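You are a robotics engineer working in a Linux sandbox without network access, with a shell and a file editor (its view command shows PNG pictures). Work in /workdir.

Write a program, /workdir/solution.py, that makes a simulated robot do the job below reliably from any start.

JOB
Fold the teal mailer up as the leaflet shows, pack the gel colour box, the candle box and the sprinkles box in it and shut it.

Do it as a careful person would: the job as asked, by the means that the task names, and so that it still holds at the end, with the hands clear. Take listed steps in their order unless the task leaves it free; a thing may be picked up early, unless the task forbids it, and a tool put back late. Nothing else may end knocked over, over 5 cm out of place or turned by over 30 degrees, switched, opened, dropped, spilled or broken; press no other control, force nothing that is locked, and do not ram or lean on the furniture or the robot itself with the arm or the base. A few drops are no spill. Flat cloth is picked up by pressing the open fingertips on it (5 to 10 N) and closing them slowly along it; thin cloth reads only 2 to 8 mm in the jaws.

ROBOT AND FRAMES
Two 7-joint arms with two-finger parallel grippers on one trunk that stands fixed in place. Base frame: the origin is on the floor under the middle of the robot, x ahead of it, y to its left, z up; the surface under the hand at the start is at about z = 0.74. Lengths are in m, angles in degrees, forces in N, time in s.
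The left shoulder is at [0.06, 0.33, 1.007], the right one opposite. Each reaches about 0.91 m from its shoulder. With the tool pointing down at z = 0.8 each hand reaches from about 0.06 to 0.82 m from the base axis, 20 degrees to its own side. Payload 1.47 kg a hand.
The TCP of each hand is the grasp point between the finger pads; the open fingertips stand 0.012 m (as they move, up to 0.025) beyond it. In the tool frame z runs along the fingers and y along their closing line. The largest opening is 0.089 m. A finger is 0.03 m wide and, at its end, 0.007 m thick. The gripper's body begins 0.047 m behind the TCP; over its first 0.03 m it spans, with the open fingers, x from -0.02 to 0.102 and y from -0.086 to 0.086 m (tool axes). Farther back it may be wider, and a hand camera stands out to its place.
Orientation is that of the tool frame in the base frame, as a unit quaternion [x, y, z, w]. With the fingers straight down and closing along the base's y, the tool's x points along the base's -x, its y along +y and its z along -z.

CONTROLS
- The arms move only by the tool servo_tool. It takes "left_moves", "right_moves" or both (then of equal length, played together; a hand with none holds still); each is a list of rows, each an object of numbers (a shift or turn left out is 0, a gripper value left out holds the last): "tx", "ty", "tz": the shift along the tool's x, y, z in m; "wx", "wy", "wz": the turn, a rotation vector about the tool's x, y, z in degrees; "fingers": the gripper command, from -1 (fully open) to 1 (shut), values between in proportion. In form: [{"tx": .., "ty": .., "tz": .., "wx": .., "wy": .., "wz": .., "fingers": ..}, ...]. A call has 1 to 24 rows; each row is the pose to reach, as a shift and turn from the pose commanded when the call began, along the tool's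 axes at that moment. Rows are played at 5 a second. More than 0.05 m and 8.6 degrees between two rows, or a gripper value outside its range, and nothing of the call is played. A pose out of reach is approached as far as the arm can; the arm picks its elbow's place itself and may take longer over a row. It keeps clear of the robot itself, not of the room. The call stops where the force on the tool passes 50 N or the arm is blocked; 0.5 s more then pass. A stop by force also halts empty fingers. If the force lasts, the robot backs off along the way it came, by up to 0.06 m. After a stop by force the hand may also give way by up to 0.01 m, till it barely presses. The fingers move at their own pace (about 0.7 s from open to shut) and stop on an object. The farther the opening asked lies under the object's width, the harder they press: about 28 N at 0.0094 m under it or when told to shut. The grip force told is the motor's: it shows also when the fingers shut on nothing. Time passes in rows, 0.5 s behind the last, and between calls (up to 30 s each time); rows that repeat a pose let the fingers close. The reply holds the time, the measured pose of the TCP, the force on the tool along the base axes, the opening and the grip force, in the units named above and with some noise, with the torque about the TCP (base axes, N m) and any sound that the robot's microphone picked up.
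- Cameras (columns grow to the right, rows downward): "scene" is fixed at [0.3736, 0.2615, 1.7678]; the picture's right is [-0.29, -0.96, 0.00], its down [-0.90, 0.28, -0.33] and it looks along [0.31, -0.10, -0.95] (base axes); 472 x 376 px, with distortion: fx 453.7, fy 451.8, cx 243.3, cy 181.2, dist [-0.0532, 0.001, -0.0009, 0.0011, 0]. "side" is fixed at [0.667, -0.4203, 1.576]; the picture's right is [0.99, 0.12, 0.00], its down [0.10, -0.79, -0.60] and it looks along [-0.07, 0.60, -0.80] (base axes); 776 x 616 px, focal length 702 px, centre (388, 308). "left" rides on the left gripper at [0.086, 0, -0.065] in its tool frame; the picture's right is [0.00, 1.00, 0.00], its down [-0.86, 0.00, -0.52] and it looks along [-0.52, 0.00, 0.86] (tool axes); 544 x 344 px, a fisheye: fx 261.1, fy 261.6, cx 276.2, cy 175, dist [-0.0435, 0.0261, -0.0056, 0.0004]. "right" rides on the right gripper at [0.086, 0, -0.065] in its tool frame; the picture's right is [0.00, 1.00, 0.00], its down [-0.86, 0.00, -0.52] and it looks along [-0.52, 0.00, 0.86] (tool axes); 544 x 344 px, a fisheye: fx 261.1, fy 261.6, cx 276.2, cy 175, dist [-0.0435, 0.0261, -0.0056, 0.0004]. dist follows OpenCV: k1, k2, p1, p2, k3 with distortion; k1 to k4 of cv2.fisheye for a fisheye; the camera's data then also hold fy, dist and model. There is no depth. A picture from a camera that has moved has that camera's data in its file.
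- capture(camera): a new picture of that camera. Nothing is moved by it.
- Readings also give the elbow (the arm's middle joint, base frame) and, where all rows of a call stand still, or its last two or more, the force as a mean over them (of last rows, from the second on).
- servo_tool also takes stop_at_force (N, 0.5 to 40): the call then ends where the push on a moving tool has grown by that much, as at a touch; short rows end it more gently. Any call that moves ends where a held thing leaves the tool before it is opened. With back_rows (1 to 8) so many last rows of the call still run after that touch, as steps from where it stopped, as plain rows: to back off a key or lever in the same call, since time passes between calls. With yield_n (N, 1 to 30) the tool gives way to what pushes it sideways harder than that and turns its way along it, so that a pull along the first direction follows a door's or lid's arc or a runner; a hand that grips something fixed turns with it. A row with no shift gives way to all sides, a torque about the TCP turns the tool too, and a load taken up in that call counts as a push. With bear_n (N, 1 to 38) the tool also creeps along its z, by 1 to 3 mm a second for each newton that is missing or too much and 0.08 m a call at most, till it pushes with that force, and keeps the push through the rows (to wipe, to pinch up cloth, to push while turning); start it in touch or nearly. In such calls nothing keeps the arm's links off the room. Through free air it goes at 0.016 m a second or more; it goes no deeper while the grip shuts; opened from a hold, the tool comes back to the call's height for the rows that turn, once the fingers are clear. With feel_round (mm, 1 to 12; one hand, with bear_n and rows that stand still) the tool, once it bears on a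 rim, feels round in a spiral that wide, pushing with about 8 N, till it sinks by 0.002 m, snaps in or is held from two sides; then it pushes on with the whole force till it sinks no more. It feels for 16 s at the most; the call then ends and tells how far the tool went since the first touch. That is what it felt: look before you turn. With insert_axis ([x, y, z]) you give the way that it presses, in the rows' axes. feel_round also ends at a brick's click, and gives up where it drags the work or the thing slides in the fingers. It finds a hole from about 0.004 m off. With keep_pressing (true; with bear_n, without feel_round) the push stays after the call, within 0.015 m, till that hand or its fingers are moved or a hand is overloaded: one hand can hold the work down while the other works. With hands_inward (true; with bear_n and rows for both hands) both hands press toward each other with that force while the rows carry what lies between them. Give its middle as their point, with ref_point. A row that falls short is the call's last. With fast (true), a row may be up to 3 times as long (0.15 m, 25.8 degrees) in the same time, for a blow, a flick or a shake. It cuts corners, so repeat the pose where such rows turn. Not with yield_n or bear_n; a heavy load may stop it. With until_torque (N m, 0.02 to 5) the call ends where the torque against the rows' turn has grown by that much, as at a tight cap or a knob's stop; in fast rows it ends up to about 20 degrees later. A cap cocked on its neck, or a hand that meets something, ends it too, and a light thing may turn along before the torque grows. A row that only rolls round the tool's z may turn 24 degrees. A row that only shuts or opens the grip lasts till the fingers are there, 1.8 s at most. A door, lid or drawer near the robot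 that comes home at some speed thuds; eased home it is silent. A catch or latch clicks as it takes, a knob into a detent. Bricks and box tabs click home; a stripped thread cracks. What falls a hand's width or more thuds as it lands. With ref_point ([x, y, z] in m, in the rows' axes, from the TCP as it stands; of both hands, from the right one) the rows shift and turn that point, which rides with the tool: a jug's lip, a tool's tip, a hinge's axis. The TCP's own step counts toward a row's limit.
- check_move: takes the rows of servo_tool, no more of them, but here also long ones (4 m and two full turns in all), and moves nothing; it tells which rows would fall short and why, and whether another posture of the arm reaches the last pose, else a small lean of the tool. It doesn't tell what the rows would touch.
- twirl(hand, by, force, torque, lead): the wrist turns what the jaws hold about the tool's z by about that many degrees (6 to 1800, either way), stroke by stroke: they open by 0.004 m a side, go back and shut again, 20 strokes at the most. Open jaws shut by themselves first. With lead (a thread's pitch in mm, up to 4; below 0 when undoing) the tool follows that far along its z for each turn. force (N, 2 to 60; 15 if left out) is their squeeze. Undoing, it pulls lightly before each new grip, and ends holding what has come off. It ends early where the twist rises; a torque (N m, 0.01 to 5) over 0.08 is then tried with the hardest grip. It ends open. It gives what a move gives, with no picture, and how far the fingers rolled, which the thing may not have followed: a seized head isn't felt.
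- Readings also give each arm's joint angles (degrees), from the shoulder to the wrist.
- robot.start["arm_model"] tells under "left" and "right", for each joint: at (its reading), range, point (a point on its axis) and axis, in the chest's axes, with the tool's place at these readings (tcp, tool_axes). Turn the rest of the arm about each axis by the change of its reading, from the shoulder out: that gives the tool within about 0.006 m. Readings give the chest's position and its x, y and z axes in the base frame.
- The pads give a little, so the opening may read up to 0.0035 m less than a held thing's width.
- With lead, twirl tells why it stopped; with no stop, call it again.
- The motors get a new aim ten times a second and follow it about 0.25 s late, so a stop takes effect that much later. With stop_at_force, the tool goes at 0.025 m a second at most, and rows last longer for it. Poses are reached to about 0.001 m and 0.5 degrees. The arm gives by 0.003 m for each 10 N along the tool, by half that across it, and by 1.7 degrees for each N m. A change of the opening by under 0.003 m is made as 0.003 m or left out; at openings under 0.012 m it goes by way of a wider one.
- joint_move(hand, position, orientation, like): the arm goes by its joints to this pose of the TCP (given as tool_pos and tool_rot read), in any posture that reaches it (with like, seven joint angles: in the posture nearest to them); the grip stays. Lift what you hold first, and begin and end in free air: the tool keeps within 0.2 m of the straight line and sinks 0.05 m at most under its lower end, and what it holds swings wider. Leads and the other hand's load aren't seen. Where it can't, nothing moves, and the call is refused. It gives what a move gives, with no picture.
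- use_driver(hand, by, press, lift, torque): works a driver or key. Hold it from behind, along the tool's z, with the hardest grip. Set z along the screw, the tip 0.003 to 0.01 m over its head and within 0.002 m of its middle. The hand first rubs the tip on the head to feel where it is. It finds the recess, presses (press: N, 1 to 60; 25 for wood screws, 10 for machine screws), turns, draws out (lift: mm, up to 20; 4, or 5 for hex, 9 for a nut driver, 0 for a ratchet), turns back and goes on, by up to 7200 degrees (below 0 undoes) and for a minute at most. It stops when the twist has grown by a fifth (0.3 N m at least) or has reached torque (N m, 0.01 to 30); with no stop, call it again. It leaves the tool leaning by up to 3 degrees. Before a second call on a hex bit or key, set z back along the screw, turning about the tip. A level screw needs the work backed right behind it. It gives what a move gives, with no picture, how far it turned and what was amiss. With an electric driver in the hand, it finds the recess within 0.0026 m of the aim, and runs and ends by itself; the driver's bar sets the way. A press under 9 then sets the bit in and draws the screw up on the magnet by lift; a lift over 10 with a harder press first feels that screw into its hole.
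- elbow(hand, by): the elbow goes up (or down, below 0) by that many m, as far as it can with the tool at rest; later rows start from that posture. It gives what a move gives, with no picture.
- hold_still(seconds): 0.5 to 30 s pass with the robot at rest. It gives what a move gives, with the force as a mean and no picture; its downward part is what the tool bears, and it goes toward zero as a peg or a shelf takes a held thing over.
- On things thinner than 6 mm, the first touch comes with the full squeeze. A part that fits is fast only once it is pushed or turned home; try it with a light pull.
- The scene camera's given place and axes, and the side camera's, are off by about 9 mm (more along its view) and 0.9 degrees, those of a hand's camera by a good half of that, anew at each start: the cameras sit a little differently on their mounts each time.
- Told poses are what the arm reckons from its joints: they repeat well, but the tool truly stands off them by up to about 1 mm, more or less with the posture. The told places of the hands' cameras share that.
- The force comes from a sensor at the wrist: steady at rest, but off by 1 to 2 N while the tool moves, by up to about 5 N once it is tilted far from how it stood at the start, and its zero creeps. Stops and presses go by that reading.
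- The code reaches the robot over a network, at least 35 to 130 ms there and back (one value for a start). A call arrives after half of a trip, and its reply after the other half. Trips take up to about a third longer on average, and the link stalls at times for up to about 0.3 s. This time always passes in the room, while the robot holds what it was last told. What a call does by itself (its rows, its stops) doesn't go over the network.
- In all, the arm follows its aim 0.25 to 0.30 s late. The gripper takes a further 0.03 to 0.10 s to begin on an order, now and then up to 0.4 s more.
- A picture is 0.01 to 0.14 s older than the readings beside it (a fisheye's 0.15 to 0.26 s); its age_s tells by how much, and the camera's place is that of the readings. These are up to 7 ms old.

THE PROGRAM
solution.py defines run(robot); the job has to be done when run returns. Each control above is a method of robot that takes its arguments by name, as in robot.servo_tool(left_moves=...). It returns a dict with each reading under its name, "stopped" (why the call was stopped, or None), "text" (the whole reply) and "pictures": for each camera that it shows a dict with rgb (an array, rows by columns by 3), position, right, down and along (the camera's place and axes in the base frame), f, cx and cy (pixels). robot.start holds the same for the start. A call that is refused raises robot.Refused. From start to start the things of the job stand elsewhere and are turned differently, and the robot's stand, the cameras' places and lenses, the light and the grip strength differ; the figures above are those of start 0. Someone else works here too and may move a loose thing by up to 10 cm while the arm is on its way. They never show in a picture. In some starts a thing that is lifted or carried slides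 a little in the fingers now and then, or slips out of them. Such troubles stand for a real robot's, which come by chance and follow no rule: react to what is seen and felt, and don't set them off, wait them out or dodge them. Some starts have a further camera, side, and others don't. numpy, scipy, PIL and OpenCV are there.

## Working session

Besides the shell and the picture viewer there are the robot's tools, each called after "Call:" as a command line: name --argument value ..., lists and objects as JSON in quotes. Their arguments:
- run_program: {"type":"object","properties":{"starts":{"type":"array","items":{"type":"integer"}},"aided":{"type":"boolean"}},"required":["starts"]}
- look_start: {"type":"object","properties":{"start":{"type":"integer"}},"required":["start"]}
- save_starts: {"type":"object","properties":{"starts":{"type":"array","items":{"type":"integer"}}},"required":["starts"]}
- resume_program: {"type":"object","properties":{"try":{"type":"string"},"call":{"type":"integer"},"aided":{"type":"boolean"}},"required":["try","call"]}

Start 0 reads:
clock: 0.0
left_tool_pos: [0.407, 0.2216, 1.0298]
left_tool_rot: [-0.003, 1.0, 0.0, 0.001]
left_force: [0.0, 0.0, 0.0]
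left_ft_torque: [0.0, 0.0, 0.0]
left_grip_width: 0.0889
left_grasp_force: 0.1
left_joint angles: [76.5, -35.5, -46.0, 127.3, -25.2, 80.0, -138.8]
left_elbow: [0.0641, 0.475, 1.267]
right_tool_pos: [0.3876, -0.0535, 1.0625]
right_tool_rot: [-0.001, 1.0, 0.0, 0.0]
right_force: [0.0, 0.0, 0.0]
right_ft_torque: [0.0, 0.0, 0.0]
right_grip_width: 0.0889
right_grasp_force: 0.2
right_joint angles: [35.9, -9.9, 3.9, 111.8, 0.7, 78.0, -140.5]
right_elbow: [0.0591, -0.326, 1.305]
chest position: [-0.0002, 0.0, 1.0069]
chest axes: [[1.0, 0.0004, 0.0], [-0.0004, 1.0, 0.0], [0.0, 0.0, 1.0]]
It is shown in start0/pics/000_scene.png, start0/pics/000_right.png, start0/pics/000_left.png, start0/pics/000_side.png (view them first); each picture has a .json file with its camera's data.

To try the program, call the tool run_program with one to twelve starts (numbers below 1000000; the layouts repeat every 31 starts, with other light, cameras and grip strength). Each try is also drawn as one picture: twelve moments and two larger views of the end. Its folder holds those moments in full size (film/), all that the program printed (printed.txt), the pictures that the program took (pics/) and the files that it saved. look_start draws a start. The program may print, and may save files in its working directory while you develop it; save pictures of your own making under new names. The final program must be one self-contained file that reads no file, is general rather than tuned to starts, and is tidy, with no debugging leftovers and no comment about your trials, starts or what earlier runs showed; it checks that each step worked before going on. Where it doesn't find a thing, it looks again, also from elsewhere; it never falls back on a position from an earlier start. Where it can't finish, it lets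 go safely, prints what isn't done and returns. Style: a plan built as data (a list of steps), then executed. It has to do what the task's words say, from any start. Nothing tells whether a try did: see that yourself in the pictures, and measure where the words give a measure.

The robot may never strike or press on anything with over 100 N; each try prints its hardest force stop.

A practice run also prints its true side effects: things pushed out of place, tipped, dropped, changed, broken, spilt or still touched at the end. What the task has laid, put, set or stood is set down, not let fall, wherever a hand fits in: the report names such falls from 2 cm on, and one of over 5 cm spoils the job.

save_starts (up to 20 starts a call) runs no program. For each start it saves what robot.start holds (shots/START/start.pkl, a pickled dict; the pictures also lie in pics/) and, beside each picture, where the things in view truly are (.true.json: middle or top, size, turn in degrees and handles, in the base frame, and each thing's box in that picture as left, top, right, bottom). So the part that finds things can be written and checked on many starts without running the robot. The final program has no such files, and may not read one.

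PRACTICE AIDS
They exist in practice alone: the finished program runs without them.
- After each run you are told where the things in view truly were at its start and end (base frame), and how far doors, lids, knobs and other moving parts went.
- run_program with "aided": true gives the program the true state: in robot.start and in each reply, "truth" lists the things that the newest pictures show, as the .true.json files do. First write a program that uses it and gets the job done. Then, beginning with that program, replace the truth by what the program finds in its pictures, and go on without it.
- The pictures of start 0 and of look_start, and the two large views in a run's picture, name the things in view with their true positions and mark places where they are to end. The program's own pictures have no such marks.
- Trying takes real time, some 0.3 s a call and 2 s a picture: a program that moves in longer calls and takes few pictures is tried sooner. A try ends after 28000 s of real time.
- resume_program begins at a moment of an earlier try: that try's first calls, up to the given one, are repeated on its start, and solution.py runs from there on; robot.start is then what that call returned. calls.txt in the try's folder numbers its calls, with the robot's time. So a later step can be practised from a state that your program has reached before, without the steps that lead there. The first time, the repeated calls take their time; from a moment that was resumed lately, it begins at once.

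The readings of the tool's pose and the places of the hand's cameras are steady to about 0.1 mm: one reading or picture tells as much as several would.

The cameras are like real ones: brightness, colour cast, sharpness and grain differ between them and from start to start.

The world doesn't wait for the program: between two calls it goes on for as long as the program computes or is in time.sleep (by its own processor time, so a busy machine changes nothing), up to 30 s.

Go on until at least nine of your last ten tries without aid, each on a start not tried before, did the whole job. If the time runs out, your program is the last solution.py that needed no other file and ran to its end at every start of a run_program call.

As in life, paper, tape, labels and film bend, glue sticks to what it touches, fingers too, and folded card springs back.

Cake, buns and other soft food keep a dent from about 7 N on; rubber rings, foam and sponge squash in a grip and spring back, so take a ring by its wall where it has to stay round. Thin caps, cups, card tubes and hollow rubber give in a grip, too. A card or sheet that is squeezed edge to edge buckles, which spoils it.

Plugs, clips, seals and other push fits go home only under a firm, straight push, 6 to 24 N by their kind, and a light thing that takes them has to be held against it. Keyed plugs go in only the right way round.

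```bash
cd /workdir; ls -laR . | head -60; nproc; free -g; python3 -c "import cv2, scipy, numpy; print(cv2.__version__, scipy.__version__, numpy.__version__)"; pip list 2>/dev/null
```

```text
.:
total 16
drwxr-xr-x  4 agent agent 4096 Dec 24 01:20 .
drwxr-xr-x 22 root  root  4096 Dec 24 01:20 ..
drwxr-xr-x  2 agent agent 4096 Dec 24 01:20 pics
drwxr-xr-x  3 agent agent 4096 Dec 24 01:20 start0

./pics:
total 8
drwxr-xr-x 2 agent agent 4096 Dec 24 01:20 .
drwxr-xr-x 4 agent agent 4096 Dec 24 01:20 ..

./start0:
total 12
drwxr-xr-x 3 agent agent 4096 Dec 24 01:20 .
drwxr-xr-x 4 agent agent 4096 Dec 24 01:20 ..
drwxr-xr-x 2 agent agent 4096 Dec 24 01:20 pics

./start0/pics:
total 1600
drwxr-xr-x 2 agent agent   4096 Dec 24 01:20 .
drwxr-xr-x 3 agent agent   4096 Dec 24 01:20 ..
-rw-r--r-- 1 agent agent    271 Jan  1  1970 000_left.json
-rw-r--r-- 1 agent agent 306528 Jan  1  1970 000_left.png
-rw-r--r-- 1 agent agent    273 Jan  1  1970 000_right.json
-rw-r--r-- 1 agent agent 290282 Jan  1  1970 000_right.png
-rw-r--r-- 1 agent agent    275 Jan  1  1970 000_scene.json
-rw-r--r-- 1 agent agent 293098 Jan  1  1970 000_scene.png
-rw-r--r-- 1 agent agent    188 Jan  1  1970 000_side.json
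-rw-r--r-- 1 agent agent 720749 Jan  1  1970 000_side.png
2
               total        used        free      shared  buff/cache   available
Mem:               3           0           3           0           0           3
Swap:              0           0           0
4.12.0 1.16.1 2.3.5
```

View /workdir/start0/pics/000_scene.png

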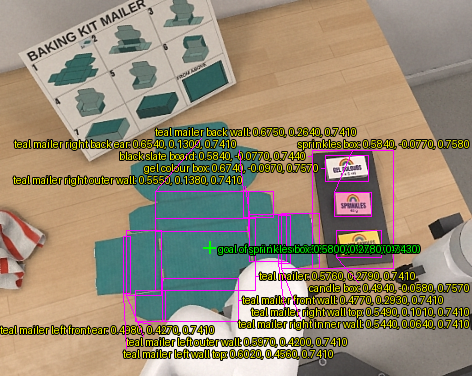

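View /workdir/start0/pics/000_side.png

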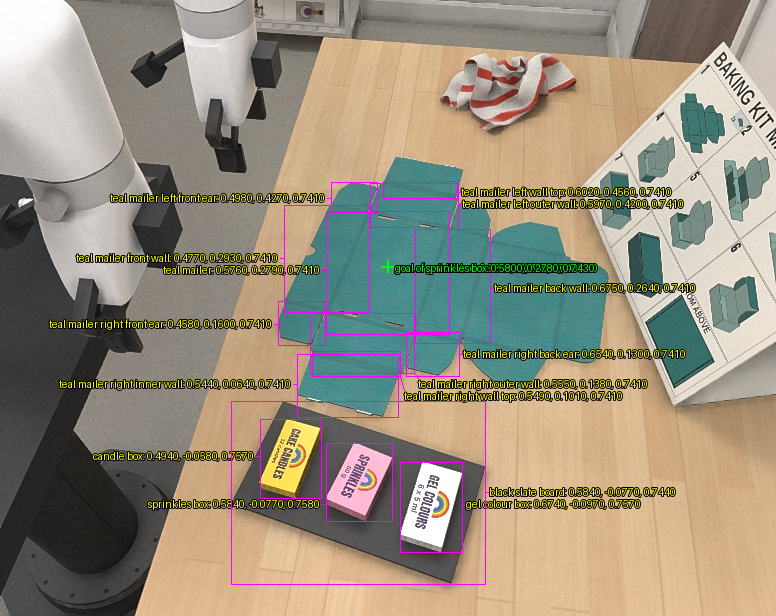

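View /workdir/start0/pics/000_left.png

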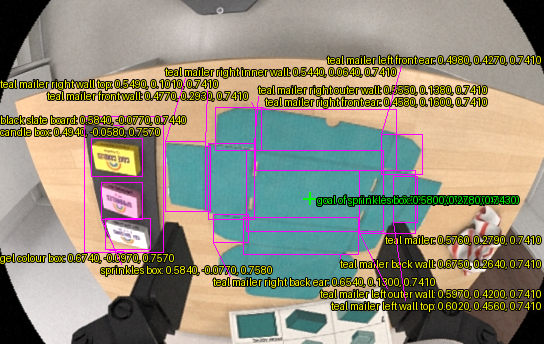

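View /workdir/start0/pics/000_right.png

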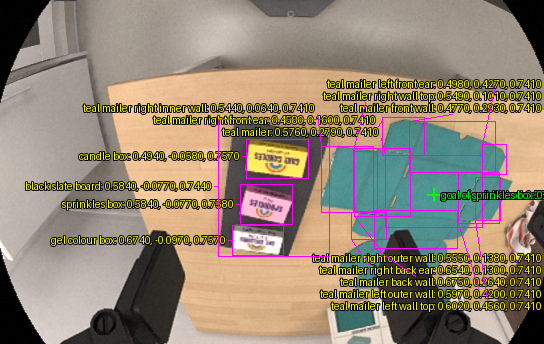

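Call:
save_starts --starts '[0,1,2,3,4,5,6,7,8,9,10,11,12,13,14,15,16,17,18,19]'

```text
shots/0: start.pkl, pics/000_scene.true.json, pics/000_right.true.json, pics/000_left.true.json, pics/000_side.true.json
shots/1: start.pkl, pics/000_scene.true.json, pics/000_right.true.json, pics/000_left.true.json, pics/000_side.true.json
shots/2: start.pkl, pics/000_scene.true.json, pics/000_right.true.json, pics/000_left.true.json, pics/000_side.true.json
shots/3: start.pkl, pics/000_scene.true.json, pics/000_right.true.json, pics/000_left.true.json, pics/000_side.true.json
shots/4: start.pkl, pics/000_scene.true.json, pics/000_right.true.json, pics/000_left.true.json, pics/000_side.true.json
shots/5: start.pkl, pics/000_scene.true.json, pics/000_right.true.json, pics/000_left.true.json, pics/000_side.true.json
shots/6: start.pkl, pics/000_scene.true.json, pics/000_right.true.json, pics/000_left.true.json, pics/000_side.true.json
shots/7: start.pkl, pics/000_scene.true.json, pics/000_right.true.json, pics/000_left.true.json, pics/000_side.true.json
shots/8: start.pkl, pics/000_scene.true.json, pics/000_right.true.json, pics/000_left.true.json, pics/000_side.true.json
shots/9: start.pkl, pics/000_scene.true.json, pics/000_right.true.json, pics/000_left.true.json, pics/000_side.true.json
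shots/10: start.pkl, pics/000_scene.true.json, pics/000_right.true.json, pics/000_left.true.json, pics/000_side.true.json
shots/11: start.pkl, pics/000_scene.true.json, pics/000_right.true.json, pics/000_left.true.json, pics/000_side.true.json
shots/12: start.pkl, pics/000_scene.true.json, pics/000_right.true.json, pics/000_left.true.json, pics/000_side.true.json
shots/13: start.pkl, pics/000_scene.true.json, pics/000_right.true.json, pics/000_left.true.json, pics/000_side.true.json
shots/14: start.pkl, pics/000_scene.true.json, pics/000_right.true.json, pics/000_left.true.json, pics/000_side.true.json
shots/15: start.pkl, pics/000_scene.true.json, pics/000_right.true.json, pics/000_left.true.json, pics/000_side.true.json
shots/16: start.pkl, pics/000_scene.true.json, pics/000_right.true.json, pics/000_left.true.json, pics/000_side.true.json
shots/17: start.pkl, pics/000_scene.true.json, pics/000_right.true.json, pics/000_left.true.json, pics/000_side.true.json
shots/18: start.pkl, pics/000_scene.true.json, pics/000_right.true.json, pics/000_left.true.json, pics/000_side.true.json
shots/19: start.pkl, pics/000_scene.true.json, pics/000_right.true.json, pics/000_left.true.json, pics/000_side.true.json
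```

Call:
save_starts --starts '[20,21,22,23,24,25,26,27,28,29,30]'

```text
shots/20: start.pkl, pics/000_scene.true.json, pics/000_right.true.json, pics/000_left.true.json, pics/000_side.true.json
shots/21: start.pkl, pics/000_scene.true.json, pics/000_right.true.json, pics/000_left.true.json, pics/000_side.true.json
shots/22: start.pkl, pics/000_scene.true.json, pics/000_right.true.json, pics/000_left.true.json, pics/000_side.true.json
shots/23: start.pkl, pics/000_scene.true.json, pics/000_right.true.json, pics/000_left.true.json, pics/000_side.true.json
shots/24: start.pkl, pics/000_scene.true.json, pics/000_right.true.json, pics/000_left.true.json, pics/000_side.true.json
shots/25: start.pkl, pics/000_scene.true.json, pics/000_right.true.json, pics/000_left.true.json, pics/000_side.true.json
shots/26: start.pkl, pics/000_scene.true.json, pics/000_right.true.json, pics/000_left.true.json, pics/000_side.true.json
shots/27: start.pkl, pics/000_scene.true.json, pics/000_right.true.json, pics/000_left.true.json, pics/000_side.true.json
shots/28: start.pkl, pics/000_scene.true.json, pics/000_right.true.json, pics/000_left.true.json, pics/000_side.true.json
shots/29: start.pkl, pics/000_scene.true.json, pics/000_right.true.json, pics/000_left.true.json, pics/000_side.true.json
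shots/30: start.pkl, pics/000_scene.true.json, pics/000_right.true.json, pics/000_left.true.json, pics/000_side.true.json
```

```bash
cd /workdir; ls shots/0 shots/0/pics; cat shots/0/pics/000_side.true.json; echo; python3 -c "
import pickle
d=pickle.load(open('shots/0/start.pkl','rb'))
for k,v in d.items():
    if k=='pictures':
        for c,p in v.items():
            print(c,{a:(b if a!='rgb' else b.shape) for a,b in p.items()})
    else: print(k,':',v)
"
```

```text
shots/0:
pics
start.pkl

shots/0/pics:
000_left.json
000_left.png
000_left.true.json
000_right.json
000_right.png
000_right.true.json
000_scene.json
000_scene.png
000_scene.true.json
000_side.json
000_side.png
000_side.true.json
{"time_s": 0.0, "things": [{"name": "teal mailer", "centre": [0.576, 0.279, 0.741], "size": [0.216, 0.133, 0.003], "yaw": -99.0, "tilt": 0, "foot_top_z": [0.74, 0.743], "box": [326, 211, 449, 334]}, {"name": "gel colour box", "centre": [0.674, -0.097, 0.757], "size": [0.095, 0.05, 0.018], "yaw": -100.0, "tilt": 0, "foot_top_z": [0.748, 0.766], "box": [400, 462, 462, 552]}, {"name": "teal mailer inside", "top": [0.58, 0.278, 0.743], "size": [0.172, 0.106], "yaw": -99.0}, {"name": "candle box", "centre": [0.494, -0.058, 0.757], "size": [0.09, 0.046, 0.019], "yaw": -99.0, "tilt": 0, "foot_top_z": [0.748, 0.767], "box": [260, 419, 321, 498]}, {"name": "sprinkles box", "centre": [0.584, -0.077, 0.758], "size": [0.08, 0.052, 0.02], "yaw": -106.0, "tilt": 0, "foot_top_z": [0.748, 0.768], "box": [326, 443, 392, 521]}, {"name": "teal mailer right front ear", "centre": [0.458, 0.16, 0.741], "handles": [[0.458, 0.135, 0.741]], "moves": "turns", "axis": [-0.99, 0.15, 0.0], "pivot": [0.46, 0.19, 0.741], "now": -0.0, "shut_open": [90.0, 0.0], "box": [278, 301, 325, 345]}, {"name": "teal mailer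 front wall", "centre": [0.477, 0.293, 0.741], "moves": "turns", "axis": [0.15, 0.99, 0.0], "pivot": [0.51, 0.288, 0.741], "now": 0.0, "shut_open": [90.0, 0.0], "box": [284, 205, 369, 312]}, {"name": "teal mailer right outer wall", "centre": [0.555, 0.138, 0.741], "moves": "turns", "axis": [-0.99, 0.15, 0.0], "pivot": [0.56, 0.171, 0.741], "now": 0.0, "shut_open": [90.0, 0.0], "box": [310, 313, 414, 373]}, {"name": "teal mailer right wall top", "centre": [0.549, 0.101, 0.741], "moves": "turns", "axis": [-0.99, 0.15, 0.0], "pivot": [0.55, 0.104, 0.741], "now": 0.0, "shut_open": [90.0, 0.0], "box": [312, 351, 400, 376]}, {"name": "teal mailer right inner wall", "centre": [0.544, 0.064, 0.741], "handles": [[0.54, 0.039, 0.741]], "moves": "turns", "axis": [-0.99, 0.15, 0.0], "pivot": [0.549, 0.098, 0.741], "now": 0.0, "shut_open": [90.0, 0.0], "box": [297, 354, 398, 417]}, {"name": "teal mailer left front ear", "centre": [0.498, 0.427, 0.741], "handles": [[0.505, 0.45, 0.741]], "moves": "turns", "axis": [0.99, -0.15, 0.0], "pivot": [0.491, 0.397, 0.741], "now": -0.0, "shut_open": [90.0, 0.0], "box": [331, 182, 377, 212]}, {"name": "black slate board", "centre": [0.584, -0.077, 0.744], "size": [0.15, 0.28, 0.008], "yaw": -102.0, "tilt": 0, "foot_top_z": [0.74, 0.748], "box": [231, 401, 485, 584]}, {"name": "teal mailer right back ear", "centre": [0.654, 0.13, 0.741], "handles": [[0.646, 0.107, 0.741]], "moves": "turns", "axis": [-0.99, 0.15, 0.0], "pivot": [0.66, 0.16, 0.741], "now": 0.0, "shut_open": [90.0, 0.0], "box": [406, 332, 459, 376]}, {"name": "teal mailer back wall", "centre": [0.675, 0.264, 0.741], "moves": "turns", "axis": [-0.15, -0.99, 0.0], "pivot": [0.642, 0.269, 0.741], "now": -0.0, "shut_open": [90.0, 0.0], "box": [415, 229, 490, 343]}, {"name": "teal mailer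 left outer wall", "centre": [0.597, 0.42, 0.741], "moves": "turns", "axis": [0.99, -0.15, 0.0], "pivot": [0.592, 0.386, 0.741], "now": 0.0, "shut_open": [90.0, 0.0], "box": [370, 183, 458, 227]}, {"name": "teal mailer left wall top", "centre": [0.602, 0.456, 0.741], "moves": "turns", "axis": [0.99, -0.15, 0.0], "pivot": [0.602, 0.453, 0.741], "now": 0.0, "shut_open": [90.0, 0.0], "box": [383, 181, 457, 198]}]}
stopped : None
text : clock: 0.0
left_tool_pos: [0.407, 0.2216, 1.0298]
left_tool_rot: [-0.003, 1.0, 0.0, 0.001]
left_force: [0.0, 0.0, 0.0]
left_ft_torque: [0.0, 0.0, 0.0]
left_grip_width: 0.0889
left_grasp_force: 0.1
left_joint angles: [76.5, -35.5, -46.0, 127.3, -25.2, 80.0, -138.8]
left_elbow: [0.0641, 0.475, 1.267]
right_tool_pos: [0.3876, -0.0535, 1.0625]
right_tool_rot: [-0.001, 1.0, 0.0, 0.0]
right_force: [0.0, 0.0, 0.0]
right_ft_torque: [0.0, 0.0, 0.0]
right_grip_width: 0.0889
right_grasp_force: 0.2
right_joint angles: [35.9, -9.9, 3.9, 111.8, 0.7, 78.0, -140.5]
right_elbow: [0.0591, -0.326, 1.305]
chest position: [-0.0002, 0.0, 1.0069]
chest axes: [[1.0, 0.0004, 0.0], [-0.0004, 1.0, 0.0], [0.0, 0.0, 1.0]]
clock : 0.0
left_tool_pos : [0.407, 0.2216, 1.0298]
left_tool_rot : [-0.003, 1.0, 0.0, 0.001]
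left_force : [0.0, 0.0, 0.0]
left_ft_torque : [0.0, 0.0, 0.0]
left_grip_width : 0.0889
left_grasp_force : 0.1
left_joint angles : [76.5, -35.5, -46.0, 127.3, -25.2, 80.0, -138.8]
left_elbow : [0.0641, 0.475, 1.267]
right_tool_pos : [0.3876, -0.0535, 1.0625]
right_tool_rot : [-0.001, 1.0, 0.0, 0.0]
right_force : [0.0, 0.0, 0.0]
right_ft_torque : [0.0, 0.0, 0.0]
right_grip_width : 0.0889
right_grasp_force : 0.2
right_joint angles : [35.9, -9.9, 3.9, 111.8, 0.7, 78.0, -140.5]
right_elbow : [0.0591, -0.326, 1.305]
chest position : [-0.0002, 0.0, 1.0069]
chest axes : [[1.0, 0.0004, 0.0], [-0.0004, 1.0, 0.0], [0.0, 0.0, 1.0]]
scene {'position': array([0.3736, 0.2615, 1.7678]), 'right': array([-0.2939, -0.9558,  0.    ]), 'down': array([-0.9036,  0.2778, -0.326 ]), 'along': array([ 0.3116, -0.0958, -0.9454]), 'f': 453.7, 'cx': 243.3, 'cy': 181.2, 'fy': 451.8, 'dist': array([-0.0532,  0.001 , -0.0009,  0.0011,  0.    ]), 'model': 'radial', 'age_s': 0.09, 'rgb': (376, 472, 3)}
right {'position': array([ 0.3012, -0.0541,  1.1272]), 'right': array([-2.8e-03,  1.0e+00, -5.0e-04]), 'down': array([0.8557, 0.0027, 0.5175]), 'along': array([ 0.5175,  0.001 , -0.8557]), 'f': 261.1, 'cx': 276.2, 'cy': 175.0, 'fy': 261.6, 'dist': array([-0.0435,  0.0261, -0.0056,  0.0004]), 'model': 'fisheye', 'age_s': 0.208, 'rgb': (344, 544, 3)}
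left {'position': array([0.3205, 0.2208, 1.0946]), 'right': array([-5.1e-03,  1.0e+00, -6.0e-04]), 'down': array([0.8548, 0.0048, 0.519 ]), 'along': array([ 0.519 ,  0.0022, -0.8548]), 'f': 261.1, 'cx': 276.2, 'cy': 175.0, 'fy': 261.6, 'dist': array([-0.0435,  0.0261, -0.0056,  0.0004]), 'model': 'fisheye', 'age_s': 0.213, 'rgb': (344, 544, 3)}
side {'position': array([ 0.667 , -0.4203,  1.576 ]), 'right': array([0.9925, 0.1225, 0.    ]), 'down': array([ 0.098, -0.794, -0.6  ]), 'along': array([-0.0735,  0.5954, -0.8   ]), 'f': 702.1, 'cx': 388.0, 'cy': 308.0, 'age_s': 0.079, 'rgb': (616, 776, 3)}
arm_model : {'left': {'at': [76.45, -35.5, -46.01, 127.33, -25.15, 79.96, -138.8], 'range': [[-175.0, 175.0], [-116.0, 118.0], [-175.0, 175.0], [-3.0, 181.0], [-175.0, 175.0], [-95.0, 178.0], [-175.0, 175.0]], 'point': [[0.06, 0.33, 0.0], [0.06, 0.33, 0.0], [0.0201, 0.4954, 0.2385], [0.0638, 0.4754, 0.2597], [0.3493, 0.2712, 0.2696], [0.3493, 0.2712, 0.2696], [0.4069, 0.2214, 0.1727]], 'axis': [[0.0, 0.0, -1.0], [0.9722, 0.2343, 0.0], [0.136, -0.5645, -0.8141], [0.538, 0.7321, -0.4178], [-0.744, 0.6454, 0.1729], [0.6554, 0.7553, 0.0009], [-0.0017, 0.0002, 1.0]], 'slides': [False, False, False, False, False, False, False], 'tcp': [0.4072, 0.2213, 0.0229], 'tool_axes': [[-1.0, -0.0044, -0.0017], [-0.0044, 1.0, -0.0002], [0.0017, -0.0002, -1.0]]}, 'right': {'at': [35.91, -9.88, 3.87, 111.83, 0.67, 78.03, -140.52], 'range': [[-175.0, 175.0], [-116.0, 118.0], [-175.0, 175.0], [-3.0, 181.0], [-175.0, 175.0], [-95.0, 178.0], [-175.0, 175.0]], 'point': [[0.06, -0.33, 0.0], [0.06, -0.33, 0.0], [0.0193, -0.3595, 0.2887], [0.059, -0.3263, 0.2976], [0.329, -0.1019, 0.3024], [0.329, -0.1019, 0.3024], [0.3876, -0.0535, 0.2054]], 'axis': [[0.0, 0.0, 1.0], [-0.5865, 0.81, 0.0], [-0.139, -0.1006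, 0.9852], [-0.639, 0.7691, -0.0116], [0.754, 0.6233, -0.2074], [-0.6372, 0.7707, -0.0002], [0.0001, -0.0001, -1.0]], 'slides': [False, False, False, False, False, False, False], 'tcp': [0.3876, -0.0535, 0.0556], 'tool_axes': [[-1.0, -0.0017, -0.0001], [-0.0017, 1.0, -0.0001], [0.0001, -0.0001, -1.0]]}}
```

```bash
cd /workdir; cat > /tmp/sum.py <<'E'
import json,glob,pickle,os
for s in range(31):
    T={}
    for f in glob.glob(f'shots/{s}/pics/*.true.json'):
        for t in json.load(open(f))['things']: T[t['name']]=t
    d=pickle.load(open(f'shots/{s}/start.pkl','rb'))
    m=T['teal mailer']
    print(s,'side' in d['pictures'],m['centre'],m['size'],m['yaw'],'chest',d['chest position'],d['chest axes'][0], d['pictures']['scene']['rgb'].shape, d['pictures']['left']['rgb'].shape)
    for n,t in T.items():
        if not n.startswith('teal mailer'): print('     ',n,t.get('centre'),t.get('size'),t.get('yaw'))
E
python3 /tmp/sum.py | head -150; python3 - <<'E'
import json,glob
T={}
for f in glob.glob(f'/workdir/shots/0/pics/*.true.json'):
    for t in json.load(open(f))['things']: T[t['name']]=t
for n,t in T.items(): t.pop('box',0); print(t)
E
```

```text
0 True [0.576, 0.279, 0.741] [0.216, 0.133, 0.003] -99.0 chest [-0.0002, 0.0, 1.0069] [1.0, 0.0004, 0.0] (376, 472, 3) (344, 544, 3)
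      gel colour box [0.674, -0.097, 0.757] [0.095, 0.05, 0.018] -100.0
      candle box [0.494, -0.058, 0.757] [0.09, 0.046, 0.019] -99.0
      sprinkles box [0.584, -0.077, 0.758] [0.08, 0.052, 0.02] -106.0
      black slate board [0.584, -0.077, 0.744] [0.15, 0.28, 0.008] -102.0
1 True [0.585, 0.175, 0.741] [0.216, 0.133, 0.003] -6.0 chest [-0.0001, -0.0001, 1.007] [1.0, 0.0004, 0.0] (376, 472, 3) (344, 544, 3)
      gel colour box [0.556, -0.24, 0.757] [0.095, 0.05, 0.018] 171.0
      candle box [0.591, -0.06, 0.757] [0.09, 0.046, 0.019] 172.0
      sprinkles box [0.574, -0.15, 0.758] [0.08, 0.052, 0.02] 165.0
      black slate board [0.574, -0.15, 0.744] [0.15, 0.28, 0.008] 169.0
2 True [0.521, 0.13, 0.741] [0.216, 0.133, 0.003] -68.0 chest [0.0, -0.0001, 1.007] [1.0, 0.0004, 0.0] (376, 472, 3) (344, 544, 3)
      gel colour box [0.479, -0.227, 0.757] [0.095, 0.05, 0.018] -12.0
      candle box [0.434, -0.406, 0.757] [0.09, 0.046, 0.019] -11.0
      sprinkles box [0.457, -0.316, 0.758] [0.08, 0.052, 0.02] -18.0
      black slate board [0.457, -0.316, 0.744] [0.15, 0.28, 0.008] -14.0
3 True [0.445, 0.16, 0.741] [0.216, 0.133, 0.003] -67.0 chest [-0.0, -0.0, 1.0068] [1.0, 0.0004, 0.0] (376, 472, 3) (344, 544, 3)
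      gel colour box [0.504, -0.36, 0.757] [0.095, 0.05, 0.018] -161.0
      candle box [0.451, -0.184, 0.757] [0.09, 0.046, 0.019] -160.0
      sprinkles box [0.477, -0.272, 0.758] [0.08, 0.052, 0.02] -167.0
      black slate board [0.477, -0.272, 0.744] [0.15, 0.28, 0.008] -163.0
4 True [0.445, 0.205, 0.741] [0.216, 0.133, 0.003] -101.0 chest [0.0001, 0.0001, 1.0069] [1.0, 0.0004, 0.0] (376, 472, 3) (344, 544, 3)
      gel colour box [0.556, -0.211, 0.757] [0.095, 0.05, 0.018] -92.0
      candle box [0.373, -0.198, 0.757] [0.09, 0.046, 0.019] -91.0
      sprinkles box [0.465, -0.204, 0.758] [0.08, 0.052, 0.02] -98.0
      black slate board [0.465, -0.204, 0.744] [0.15, 0.28, 0.008] -94.0
5 True [0.456, 0.206, 0.741] [0.216, 0.133, 0.003] -71.0 chest [-0.0002, 0.0001, 1.007] [1.0, 0.0004, 0.0] (376, 472, 3) (344, 544, 3)
      gel colour box [0.369, -0.178, 0.757] [0.095, 0.05, 0.018] 103.0
      candle box [0.55, -0.145, 0.757] [0.09, 0.046, 0.019] 104.0
      sprinkles box [0.459, -0.162, 0.758] [0.08, 0.052, 0.02] 97.0
      black slate board [0.459, -0.162, 0.744] [0.15, 0.28, 0.008] 101.0
6 True [0.469, 0.14, 0.741] [0.216, 0.133, 0.003] -74.0 chest [-0.0, -0.0001, 1.007] [1.0, 0.0004, 0.0] (376, 472, 3) (344, 544, 3)
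      gel colour box [0.395, -0.226, 0.757] [0.095, 0.05, 0.018] 101.0
      candle box [0.577, -0.199, 0.757] [0.09, 0.046, 0.019] 102.0
      sprinkles box [0.486, -0.212, 0.758] [0.08, 0.052, 0.02] 95.0
      black slate board [0.486, -0.212, 0.744] [0.15, 0.28, 0.008] 99.0
7 True [0.449, 0.255, 0.741] [0.216, 0.133, 0.003] -73.0 chest [-0.0001, -0.0, 1.0068] [1.0, 0.0004, 0.0] (376, 472, 3) (344, 544, 3)
      gel colour box [0.557, -0.107, 0.757] [0.095, 0.05, 0.018] -76.0
      candle box [0.377, -0.145, 0.757] [0.09, 0.046, 0.019] -75.0
      sprinkles box [0.467, -0.126, 0.758] [0.08, 0.052, 0.02] -82.0
      black slate board [0.467, -0.126, 0.744] [0.15, 0.28, 0.008] -78.0
8 True [0.562, 0.147, 0.741] [0.216, 0.133, 0.003] -19.0 chest [0.0, 0.0001, 1.007] [1.0, 0.0004, 0.0] (376, 472, 3) (344, 544, 3)
      gel colour box [0.422, -0.238, 0.757] [0.095, 0.05, 0.018] 86.0
      candle box [0.605, -0.258, 0.757] [0.09, 0.046, 0.019] 87.0
      sprinkles box [0.513, -0.248, 0.758] [0.08, 0.052, 0.02] 80.0
      black slate board [0.513, -0.248, 0.744] [0.15, 0.28, 0.008] 84.0
9 True [0.578, 0.257, 0.741] [0.216, 0.133, 0.003] -79.0 chest [-0.0001, -0.0, 1.0069] [1.0, 0.0004, 0.0] (376, 472, 3) (344, 544, 3)
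      gel colour box [0.604, -0.089, 0.757] [0.095, 0.05, 0.018] -87.0
      candle box [0.42, -0.091, 0.757] [0.09, 0.046, 0.019] -86.0
      sprinkles box [0.512, -0.09, 0.758] [0.08, 0.052, 0.02] -93.0
      black slate board [0.512, -0.09, 0.744] [0.15, 0.28, 0.008] -89.0
10 True [0.487, 0.076, 0.741] [0.216, 0.133, 0.003] -71.0 chest [0.0002, -0.0001, 1.007] [1.0, 0.0004, 0.0] (376, 472, 3) (344, 544, 3)
      gel colour box [0.608, -0.291, 0.757] [0.095, 0.05, 0.018] -88.0
      candle box [0.424, -0.291, 0.757] [0.09, 0.046, 0.019] -87.0
      sprinkles box [0.516, -0.291, 0.758] [0.08, 0.052, 0.02] -94.0
      black slate board [0.516, -0.291, 0.744] [0.15, 0.28, 0.008] -90.0
11 True [0.522, 0.248, 0.741] [0.216, 0.133, 0.003] -61.0 chest [0.0002, 0.0, 1.0071] [1.0, 0.0004, 0.0] (376, 472, 3) (344, 544, 3)
      gel colour box [0.476, -0.267, 0.757] [0.095, 0.05, 0.018] -175.0
      candle box [0.466, -0.083, 0.757] [0.09, 0.046, 0.019] -174.0
      sprinkles box [0.471, -0.175, 0.758] [0.08, 0.052, 0.02] 179.0
      black slate board [0.471, -0.175, 0.744] [0.15, 0.28, 0.008] -177.0
12 True [0.564, 0.179, 0.741] [0.216, 0.133, 0.003] -17.0 chest [0.0002, -0.0001, 1.0072] [1.0, 0.0004, 0.0] (376, 472, 3) (344, 544, 3)
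      gel colour box [0.65, -0.137, 0.757] [0.095, 0.05, 0.018] -68.0
      candle box [0.477, -0.201, 0.757] [0.09, 0.046, 0.019] -67.0
      sprinkles box [0.563, -0.169, 0.758] [0.08, 0.052, 0.02] -74.0
      black slate board [0.563, -0.169, 0.744] [0.15, 0.28, 0.008] -70.0
13 True [0.536, 0.194, 0.741] [0.216, 0.133, 0.003] -71.0 chest [0.0001, -0.0, 1.007] [1.0, 0.0004, 0.0] (376, 472, 3) (344, 544, 3)
      gel colour box [0.496, -0.279, 0.757] [0.095, 0.05, 0.018] 129.0
      candle box [0.644, -0.169, 0.757] [0.09, 0.046, 0.019] 130.0
      sprinkles box [0.57, -0.224, 0.758] [0.08, 0.052, 0.02] 123.0
      black slate board [0.57, -0.224, 0.744] [0.15, 0.28, 0.008] 127.0
14 True [0.506, 0.13, 0.741] [0.216, 0.133, 0.003] -87.0 chest [-0.0001, 0.0001, 1.0071] [1.0, 0.0, 0.0] (376, 472, 3) (344, 544, 3)
      gel colour box [0.45, -0.387, 0.757] [0.095, 0.05, 0.018] 148.0
      candle box [0.552, -0.234, 0.757] [0.09, 0.046, 0.019] 149.0
      sprinkles box [0.501, -0.31, 0.758] [0.08, 0.052, 0.02] 142.0
      black slate board [0.501, -0.31, 0.744] [0.15, 0.28, 0.008] 146.0
15 True [0.56, 0.254, 0.741] [0.216, 0.133, 0.003] -84.0 chest [-0.0, -0.0001, 1.0069] [1.0, 0.0004, 0.0] (376, 472, 3) (344, 544, 3)
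      gel colour box [0.509, -0.162, 0.757] [0.095, 0.05, 0.018] 85.0
      candle box [0.691, -0.184, 0.757] [0.09, 0.046, 0.019] 86.0
      sprinkles box [0.6, -0.173, 0.758] [0.08, 0.052, 0.02] 79.0
      black slate board [0.6, -0.173, 0.744] [0.15, 0.28, 0.008] 83.0
16 True [0.564, 0.217, 0.741] [0.216, 0.133, 0.003] -91.0 chest [0.0001, 0.0, 1.0069] [1.0, 0.0, 0.0] (376, 472, 3) (344, 544, 3)
      gel colour box [0.631, -0.132, 0.757] [0.095, 0.05, 0.018] -65.0
      candle box [0.463, -0.205, 0.757] [0.09, 0.046, 0.019] -64.0
      sprinkles box [0.547, -0.169, 0.758] [0.08, 0.052, 0.02] -71.0
      black slate board [0.547, -0.169, 0.744] [0.15, 0.28, 0.008] -67.0
17 True [0.484, 0.205, 0.741] [0.216, 0.133, 0.003] -61.0 chest [-0.0002, -0.0001, 1.0071] [1.0, 0.0004, 0.0] (376, 472, 3) (344, 544, 3)
      gel colour box [0.526, -0.273, 0.757] [0.095, 0.05, 0.018] -125.0
      candle box [0.38, -0.161, 0.757] [0.09, 0.046, 0.019] -124.0
      sprinkles box [0.453, -0.217, 0.758] [0.08, 0.052, 0.02] -131.0
      black slate board [0.453, -0.217, 0.744] [0.15, 0.28, 0.008] -127.0
18 True [0.449, 0.196, 0.741] [0.216, 0.133, 0.003] -127.0 chest [0.0002, -0.0, 1.007] [1.0, 0.0004, 0.0] (376, 472, 3) (344, 544, 3)
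      gel colour box [0.325, -0.154, 0.757] [0.095, 0.05, 0.018] 88.0
      candle box [0.509, -0.166, 0.757] [0.09, 0.046, 0.019] 89.0
      sprinkles box [0.417, -0.16, 0.758] [0.08, 0.052, 0.02] 82.0
19 True [0.575, 0.068, 0.741] [0.216, 0.133, 0.003] 22.0 chest [-0.0001, 0.0001, 1.007] [1.0, 0.0004, 0.0] (376, 472, 3) (344, 544, 3)
      gel colour box [0.417, -0.253, 0.757] [0.095, 0.05, 0.018] 79.0
      candle box [0.597, -0.293, 0.757] [0.09, 0.046, 0.019] 80.0
      sprinkles box [0.507, -0.273, 0.758] [0.08, 0.052, 0.02] 73.0
      black slate board [0.507, -0.273, 0.744] [0.15, 0.28, 0.008] 77.0
20 True [0.454, 0.237, 0.741] [0.216, 0.133, 0.003] -102.0 chest [-0.0, -0.0001, 1.0069] [1.0, 0.0004, 0.0] (376, 472, 3) (344, 544, 3)
      gel colour box [0.438, -0.258, 0.757] [0.095, 0.05, 0.018] 173.0
      candle box [0.468, -0.077, 0.757] [0.09, 0.046, 0.019] 174.0
      sprinkles box [0.453, -0.167, 0.758] [0.08, 0.052, 0.02] 167.0
      black slate board [0.453, -0.167, 0.744] [0.15, 0.28, 0.008] 171.0
21 True [0.453, 0.101, 0.741] [0.216, 0.133, 0.003] -77.0 chest [0.0001, -0.0001, 1.0068] [1.0, 0.0004, 0.0] (376, 472, 3) (344, 544, 3)
      gel colour box [0.377, -0.244, 0.757] [0.095, 0.05, 0.018] 85.0
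      candle box [0.559, -0.267, 0.757] [0.09, 0.046, 0.019] 86.0
      sprinkles box [0.468, -0.255, 0.758] [0.08, 0.052, 0.02] 79.0
      black slate board [0.468, -0.255, 0.744] [0.15, 0.28, 0.008] 83.0
22 True [0.437, 0.149, 0.741] [0.216, 0.133, 0.003] -92.0 chest [-0.0001, 0.0, 1.0071] [1.0, 0.0004, 0.0] (376, 472, 3) (344, 544, 3)
      gel colour box [0.548, -0.22, 0.757] [0.095, 0.05, 0.018] -88.0
      candle box [0.364, -0.219, 0.757] [0.09, 0.046, 0.019] -87.0
      sprinkles box [0.456, -0.219, 0.758] [0.08, 0.052, 0.02] -94.0
      black slate board [0.456, -0.219, 0.744] [0.15, 0.28, 0.008] -90.0
23 True [0.495, 0.11, 0.741] [0.216, 0.133, 0.003] -112.0 chest [-0.0, -0.0003, 1.0072] [1.0, 0.0004, 0.0] (376, 472, 3) (344, 544, 3)
      gel colour box [0.424, -0.288, 0.757] [0.095, 0.05, 0.018] 75.0
      candle box [0.601, -0.34, 0.757] [0.09, 0.046, 0.019] 76.0
      sprinkles box [0.512, -0.314, 0.758] [0.08, 0.052, 0.02] 69.0
      black slate board [0.512, -0.314, 0.744] [0.15, 0.28, 0.008] 73.0
24 True [0.544, 0.224, 0.741] [0.216, 0.133, 0.003] -63.0 chest [-0.0002, -0.0001, 1.007] [1.0, 0.0004, 0.0] (376, 472, 3) (344, 544, 3)
      gel colour box [0.64, -0.171, 0.757] [0.095, 0.05, 0.018] -105.0
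      candle box [0.464, -0.117, 0.757] [0.09, 0.046, 0.019] -104.0
      sprinkles box [0.552, -0.144, 0.758] [0.08, 0.052, 0.02] -111.0
      black slate board [0.552, -0.144, 0.744] [0.15, 0.28, 0.008] -107.0
25 True [0.498, 0.151, 0.741] [0.216, 0.133, 0.003] -57.0 chest [0.0002, -0.0001, 1.007] [1.0, 0.0004, 0.0] (376, 472, 3) (344, 544, 3)
      gel colour box [0.537, -0.277, 0.757] [0.095, 0.05, 0.018] -96.0
      candle box [0.354, -0.251, 0.757] [0.09, 0.046, 0.019] -95.0
      sprinkles box [0.446, -0.264, 0.758] [0.08, 0.052, 0.02] -102.0
      black slate board [0.446, -0.264, 0.744] [0.15, 0.28, 0.008] -98.0
26 True [0.439, 0.175, 0.741] [0.216, 0.133, 0.003] -85.0 chest [0.0001, -0.0, 1.0069] [1.0, 0.0004, 0.0] (376, 472, 3) (344, 544, 3)
      gel colour box [0.391, -0.247, 0.757] [0.095, 0.05, 0.018] 79.0
      candle box [0.57, -0.289, 0.757] [0.09, 0.046, 0.019] 80.0
      sprinkles box [0.48, -0.268, 0.758] [0.08, 0.052, 0.02] 73.0
27 True [0.499, 0.152, 0.741] [0.216, 0.133, 0.003] -52.0 chest [-0.0001, 0.0001, 1.0071] [1.0, 0.0004, 0.0] (376, 472, 3) (344, 544, 3)
      gel colour box [0.563, -0.232, 0.757] [0.095, 0.05, 0.018] -119.0
      candle box [0.405, -0.138, 0.757] [0.09, 0.046, 0.019] -118.0
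      sprinkles box [0.484, -0.185, 0.758] [0.08, 0.052, 0.02] -125.0
      black slate board [0.484, -0.185, 0.744] [0.15, 0.28, 0.008] -121.0
28 True [0.472, 0.163, 0.741] [0.216, 0.133, 0.003] -61.0 chest [-0.0001, -0.0002, 1.0069] [1.0, 0.0004, 0.0] (376, 472, 3) (344, 544, 3)
      gel colour box [0.558, -0.343, 0.757] [0.095, 0.05, 0.018] -136.0
      candle box [0.436, -0.205, 0.757] [0.09, 0.046, 0.019] -135.0
      sprinkles box [0.497, -0.274, 0.758] [0.08, 0.052, 0.02] -142.0
      black slate board [0.497, -0.274, 0.744] [0.15, 0.28, 0.008] -138.0
29 True [0.455, 0.22, 0.741] [0.216, 0.133, 0.003] -80.0 chest [0.0, 0.0001, 1.0068] [1.0, 0.0, 0.0] (376, 472, 3) (344, 544, 3)
      gel colour box [0.572, -0.22, 0.757] [0.095, 0.05, 0.018] -92.0
      candle box [0.388, -0.207, 0.757] [0.09, 0.046, 0.019] -91.0
      sprinkles box [0.48, -0.214, 0.758] [0.08, 0.052, 0.02] -98.0
      black slate board [0.48, -0.214, 0.744] [0.15, 0.28, 0.008] -94.0
30 True [0.512, 0.165, 0.741] [0.216, 0.133, 0.003] -93.0 chest [-0.0001, -0.0002, 1.0069] [1.0, 0.0004, 0.0] (376, 472, 3) (344, 544, 3)
      gel colour box [0.639, -0.163, 0.757] [0.095, 0.05, 0.018] -55.0
{'name': 'teal mailer', 'centre': [0.576, 0.279, 0.741], 'size': [0.216, 0.133, 0.003], 'yaw': -99.0, 'tilt': 0, 'foot_top_z': [0.74, 0.743]}
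{'name': 'gel colour box', 'centre': [0.674, -0.097, 0.757], 'size': [0.095, 0.05, 0.018], 'yaw': -100.0, 'tilt': 0, 'foot_top_z': [0.748, 0.766]}
{'name': 'teal mailer inside', 'top': [0.58, 0.278, 0.743], 'size': [0.172, 0.106], 'yaw': -99.0}
{'name': 'candle box', 'centre': [0.494, -0.058, 0.757], 'size': [0.09, 0.046, 0.019], 'yaw': -99.0, 'tilt': 0, 'foot_top_z': [0.748, 0.767]}
{'name': 'sprinkles box', 'centre': [0.584, -0.077, 0.758], 'size': [0.08, 0.052, 0.02], 'yaw': -106.0, 'tilt': 0, 'foot_top_z': [0.748, 0.768]}
{'name': 'teal mailer right front ear', 'centre': [0.458, 0.16, 0.741], 'handles': [[0.458, 0.135, 0.741]], 'moves': 'turns', 'axis': [-0.99, 0.15, 0.0], 'pivot': [0.46, 0.19, 0.741], 'now': -0.0, 'shut_open': [90.0, 0.0]}
{'name': 'teal mailer front wall', 'centre': [0.477, 0.293, 0.741], 'moves': 'turns', 'axis': [0.15, 0.99, 0.0], 'pivot': [0.51, 0.288, 0.741], 'now': 0.0, 'shut_open': [90.0, 0.0]}
{'name': 'teal mailer right outer wall', 'centre': [0.555, 0.138, 0.741], 'moves': 'turns', 'axis': [-0.99, 0.15, 0.0], 'pivot': [0.56, 0.171, 0.741], 'now': 0.0, 'shut_open': [90.0, 0.0]}
{'name': 'teal mailer right wall top', 'centre': [0.549, 0.101, 0.741], 'moves': 'turns', 'axis': [-0.99, 0.15, 0.0], 'pivot': [0.55, 0.104, 0.741], 'now': 0.0, 'shut_open': [90.0, 0.0]}
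{'name': 'teal mailer right inner wall', 'centre': [0.544, 0.064, 0.741], 'handles': [[0.54, 0.039, 0.741]], 'moves': 'turns', 'axis': [-0.99, 0.15, 0.0], 'pivot': [0.549, 0.098, 0.741], 'now': 0.0, 'shut_open': [90.0, 0.0]}
{'name': 'teal mailer left front ear', 'centre': [0.498, 0.427, 0.741], 'handles': [[0.505, 0.45, 0.741]], 'moves': 'turns', 'axis': [0.99, -0.15, 0.0], 'pivot': [0.491, 0.397, 0.741], 'now': -0.0, 'shut_open': [90.0, 0.0]}
{'name': 'black slate board', 'centre': [0.584, -0.077, 0.744], 'size': [0.15, 0.28, 0.008], 'yaw': -102.0, 'tilt': 0, 'foot_top_z': [0.74, 0.748]}
{'name': 'teal mailer right back ear', 'centre': [0.654, 0.13, 0.741], 'handles': [[0.646, 0.107, 0.741]], 'moves': 'turns', 'axis': [-0.99, 0.15, 0.0], 'pivot': [0.66, 0.16, 0.741], 'now': 0.0, 'shut_open': [90.0, 0.0]}
{'name': 'teal mailer back wall', 'centre': [0.675, 0.264, 0.741], 'moves': 'turns', 'axis': [-0.15, -0.99, 0.0], 'pivot': [0.642, 0.269, 0.741], 'now': -0.0, 'shut_open': [90.0, 0.0]}
{'name': 'teal mailer left outer wall', 'centre': [0.597, 0.42, 0.741], 'moves': 'turns', 'axis': [0.99, -0.15, 0.0], 'pivot': [0.592, 0.386, 0.741], 'now': 0.0, 'shut_open': [90.0, 0.0]}
{'name': 'teal mailer left wall top', 'centre': [0.602, 0.456, 0.741], 'moves': 'turns', 'axis': [0.99, -0.15, 0.0], 'pivot': [0.602, 0.453, 0.741], 'now': 0.0, 'shut_open': [90.0, 0.0]}
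```

```bash
cd /workdir; mkdir -p v; python3 - <<'E'
import pickle,cv2,numpy as np
ims=[]
for s in range(12):
    d=pickle.load(open(f'shots/{s}/start.pkl','rb'))
    im=cv2.resize(d['pictures']['scene']['rgb'][:,:,::-1],(472,376)).copy()
    cv2.putText(im,str(s),(5,20),0,0.7,(0,0,255),2)
    ims.append(im)
cv2.imwrite('v/a.png',np.vstack([np.hstack(ims[i*4:i*4+4]) for i in range(3)]))
E
```

```text
(no output)
```

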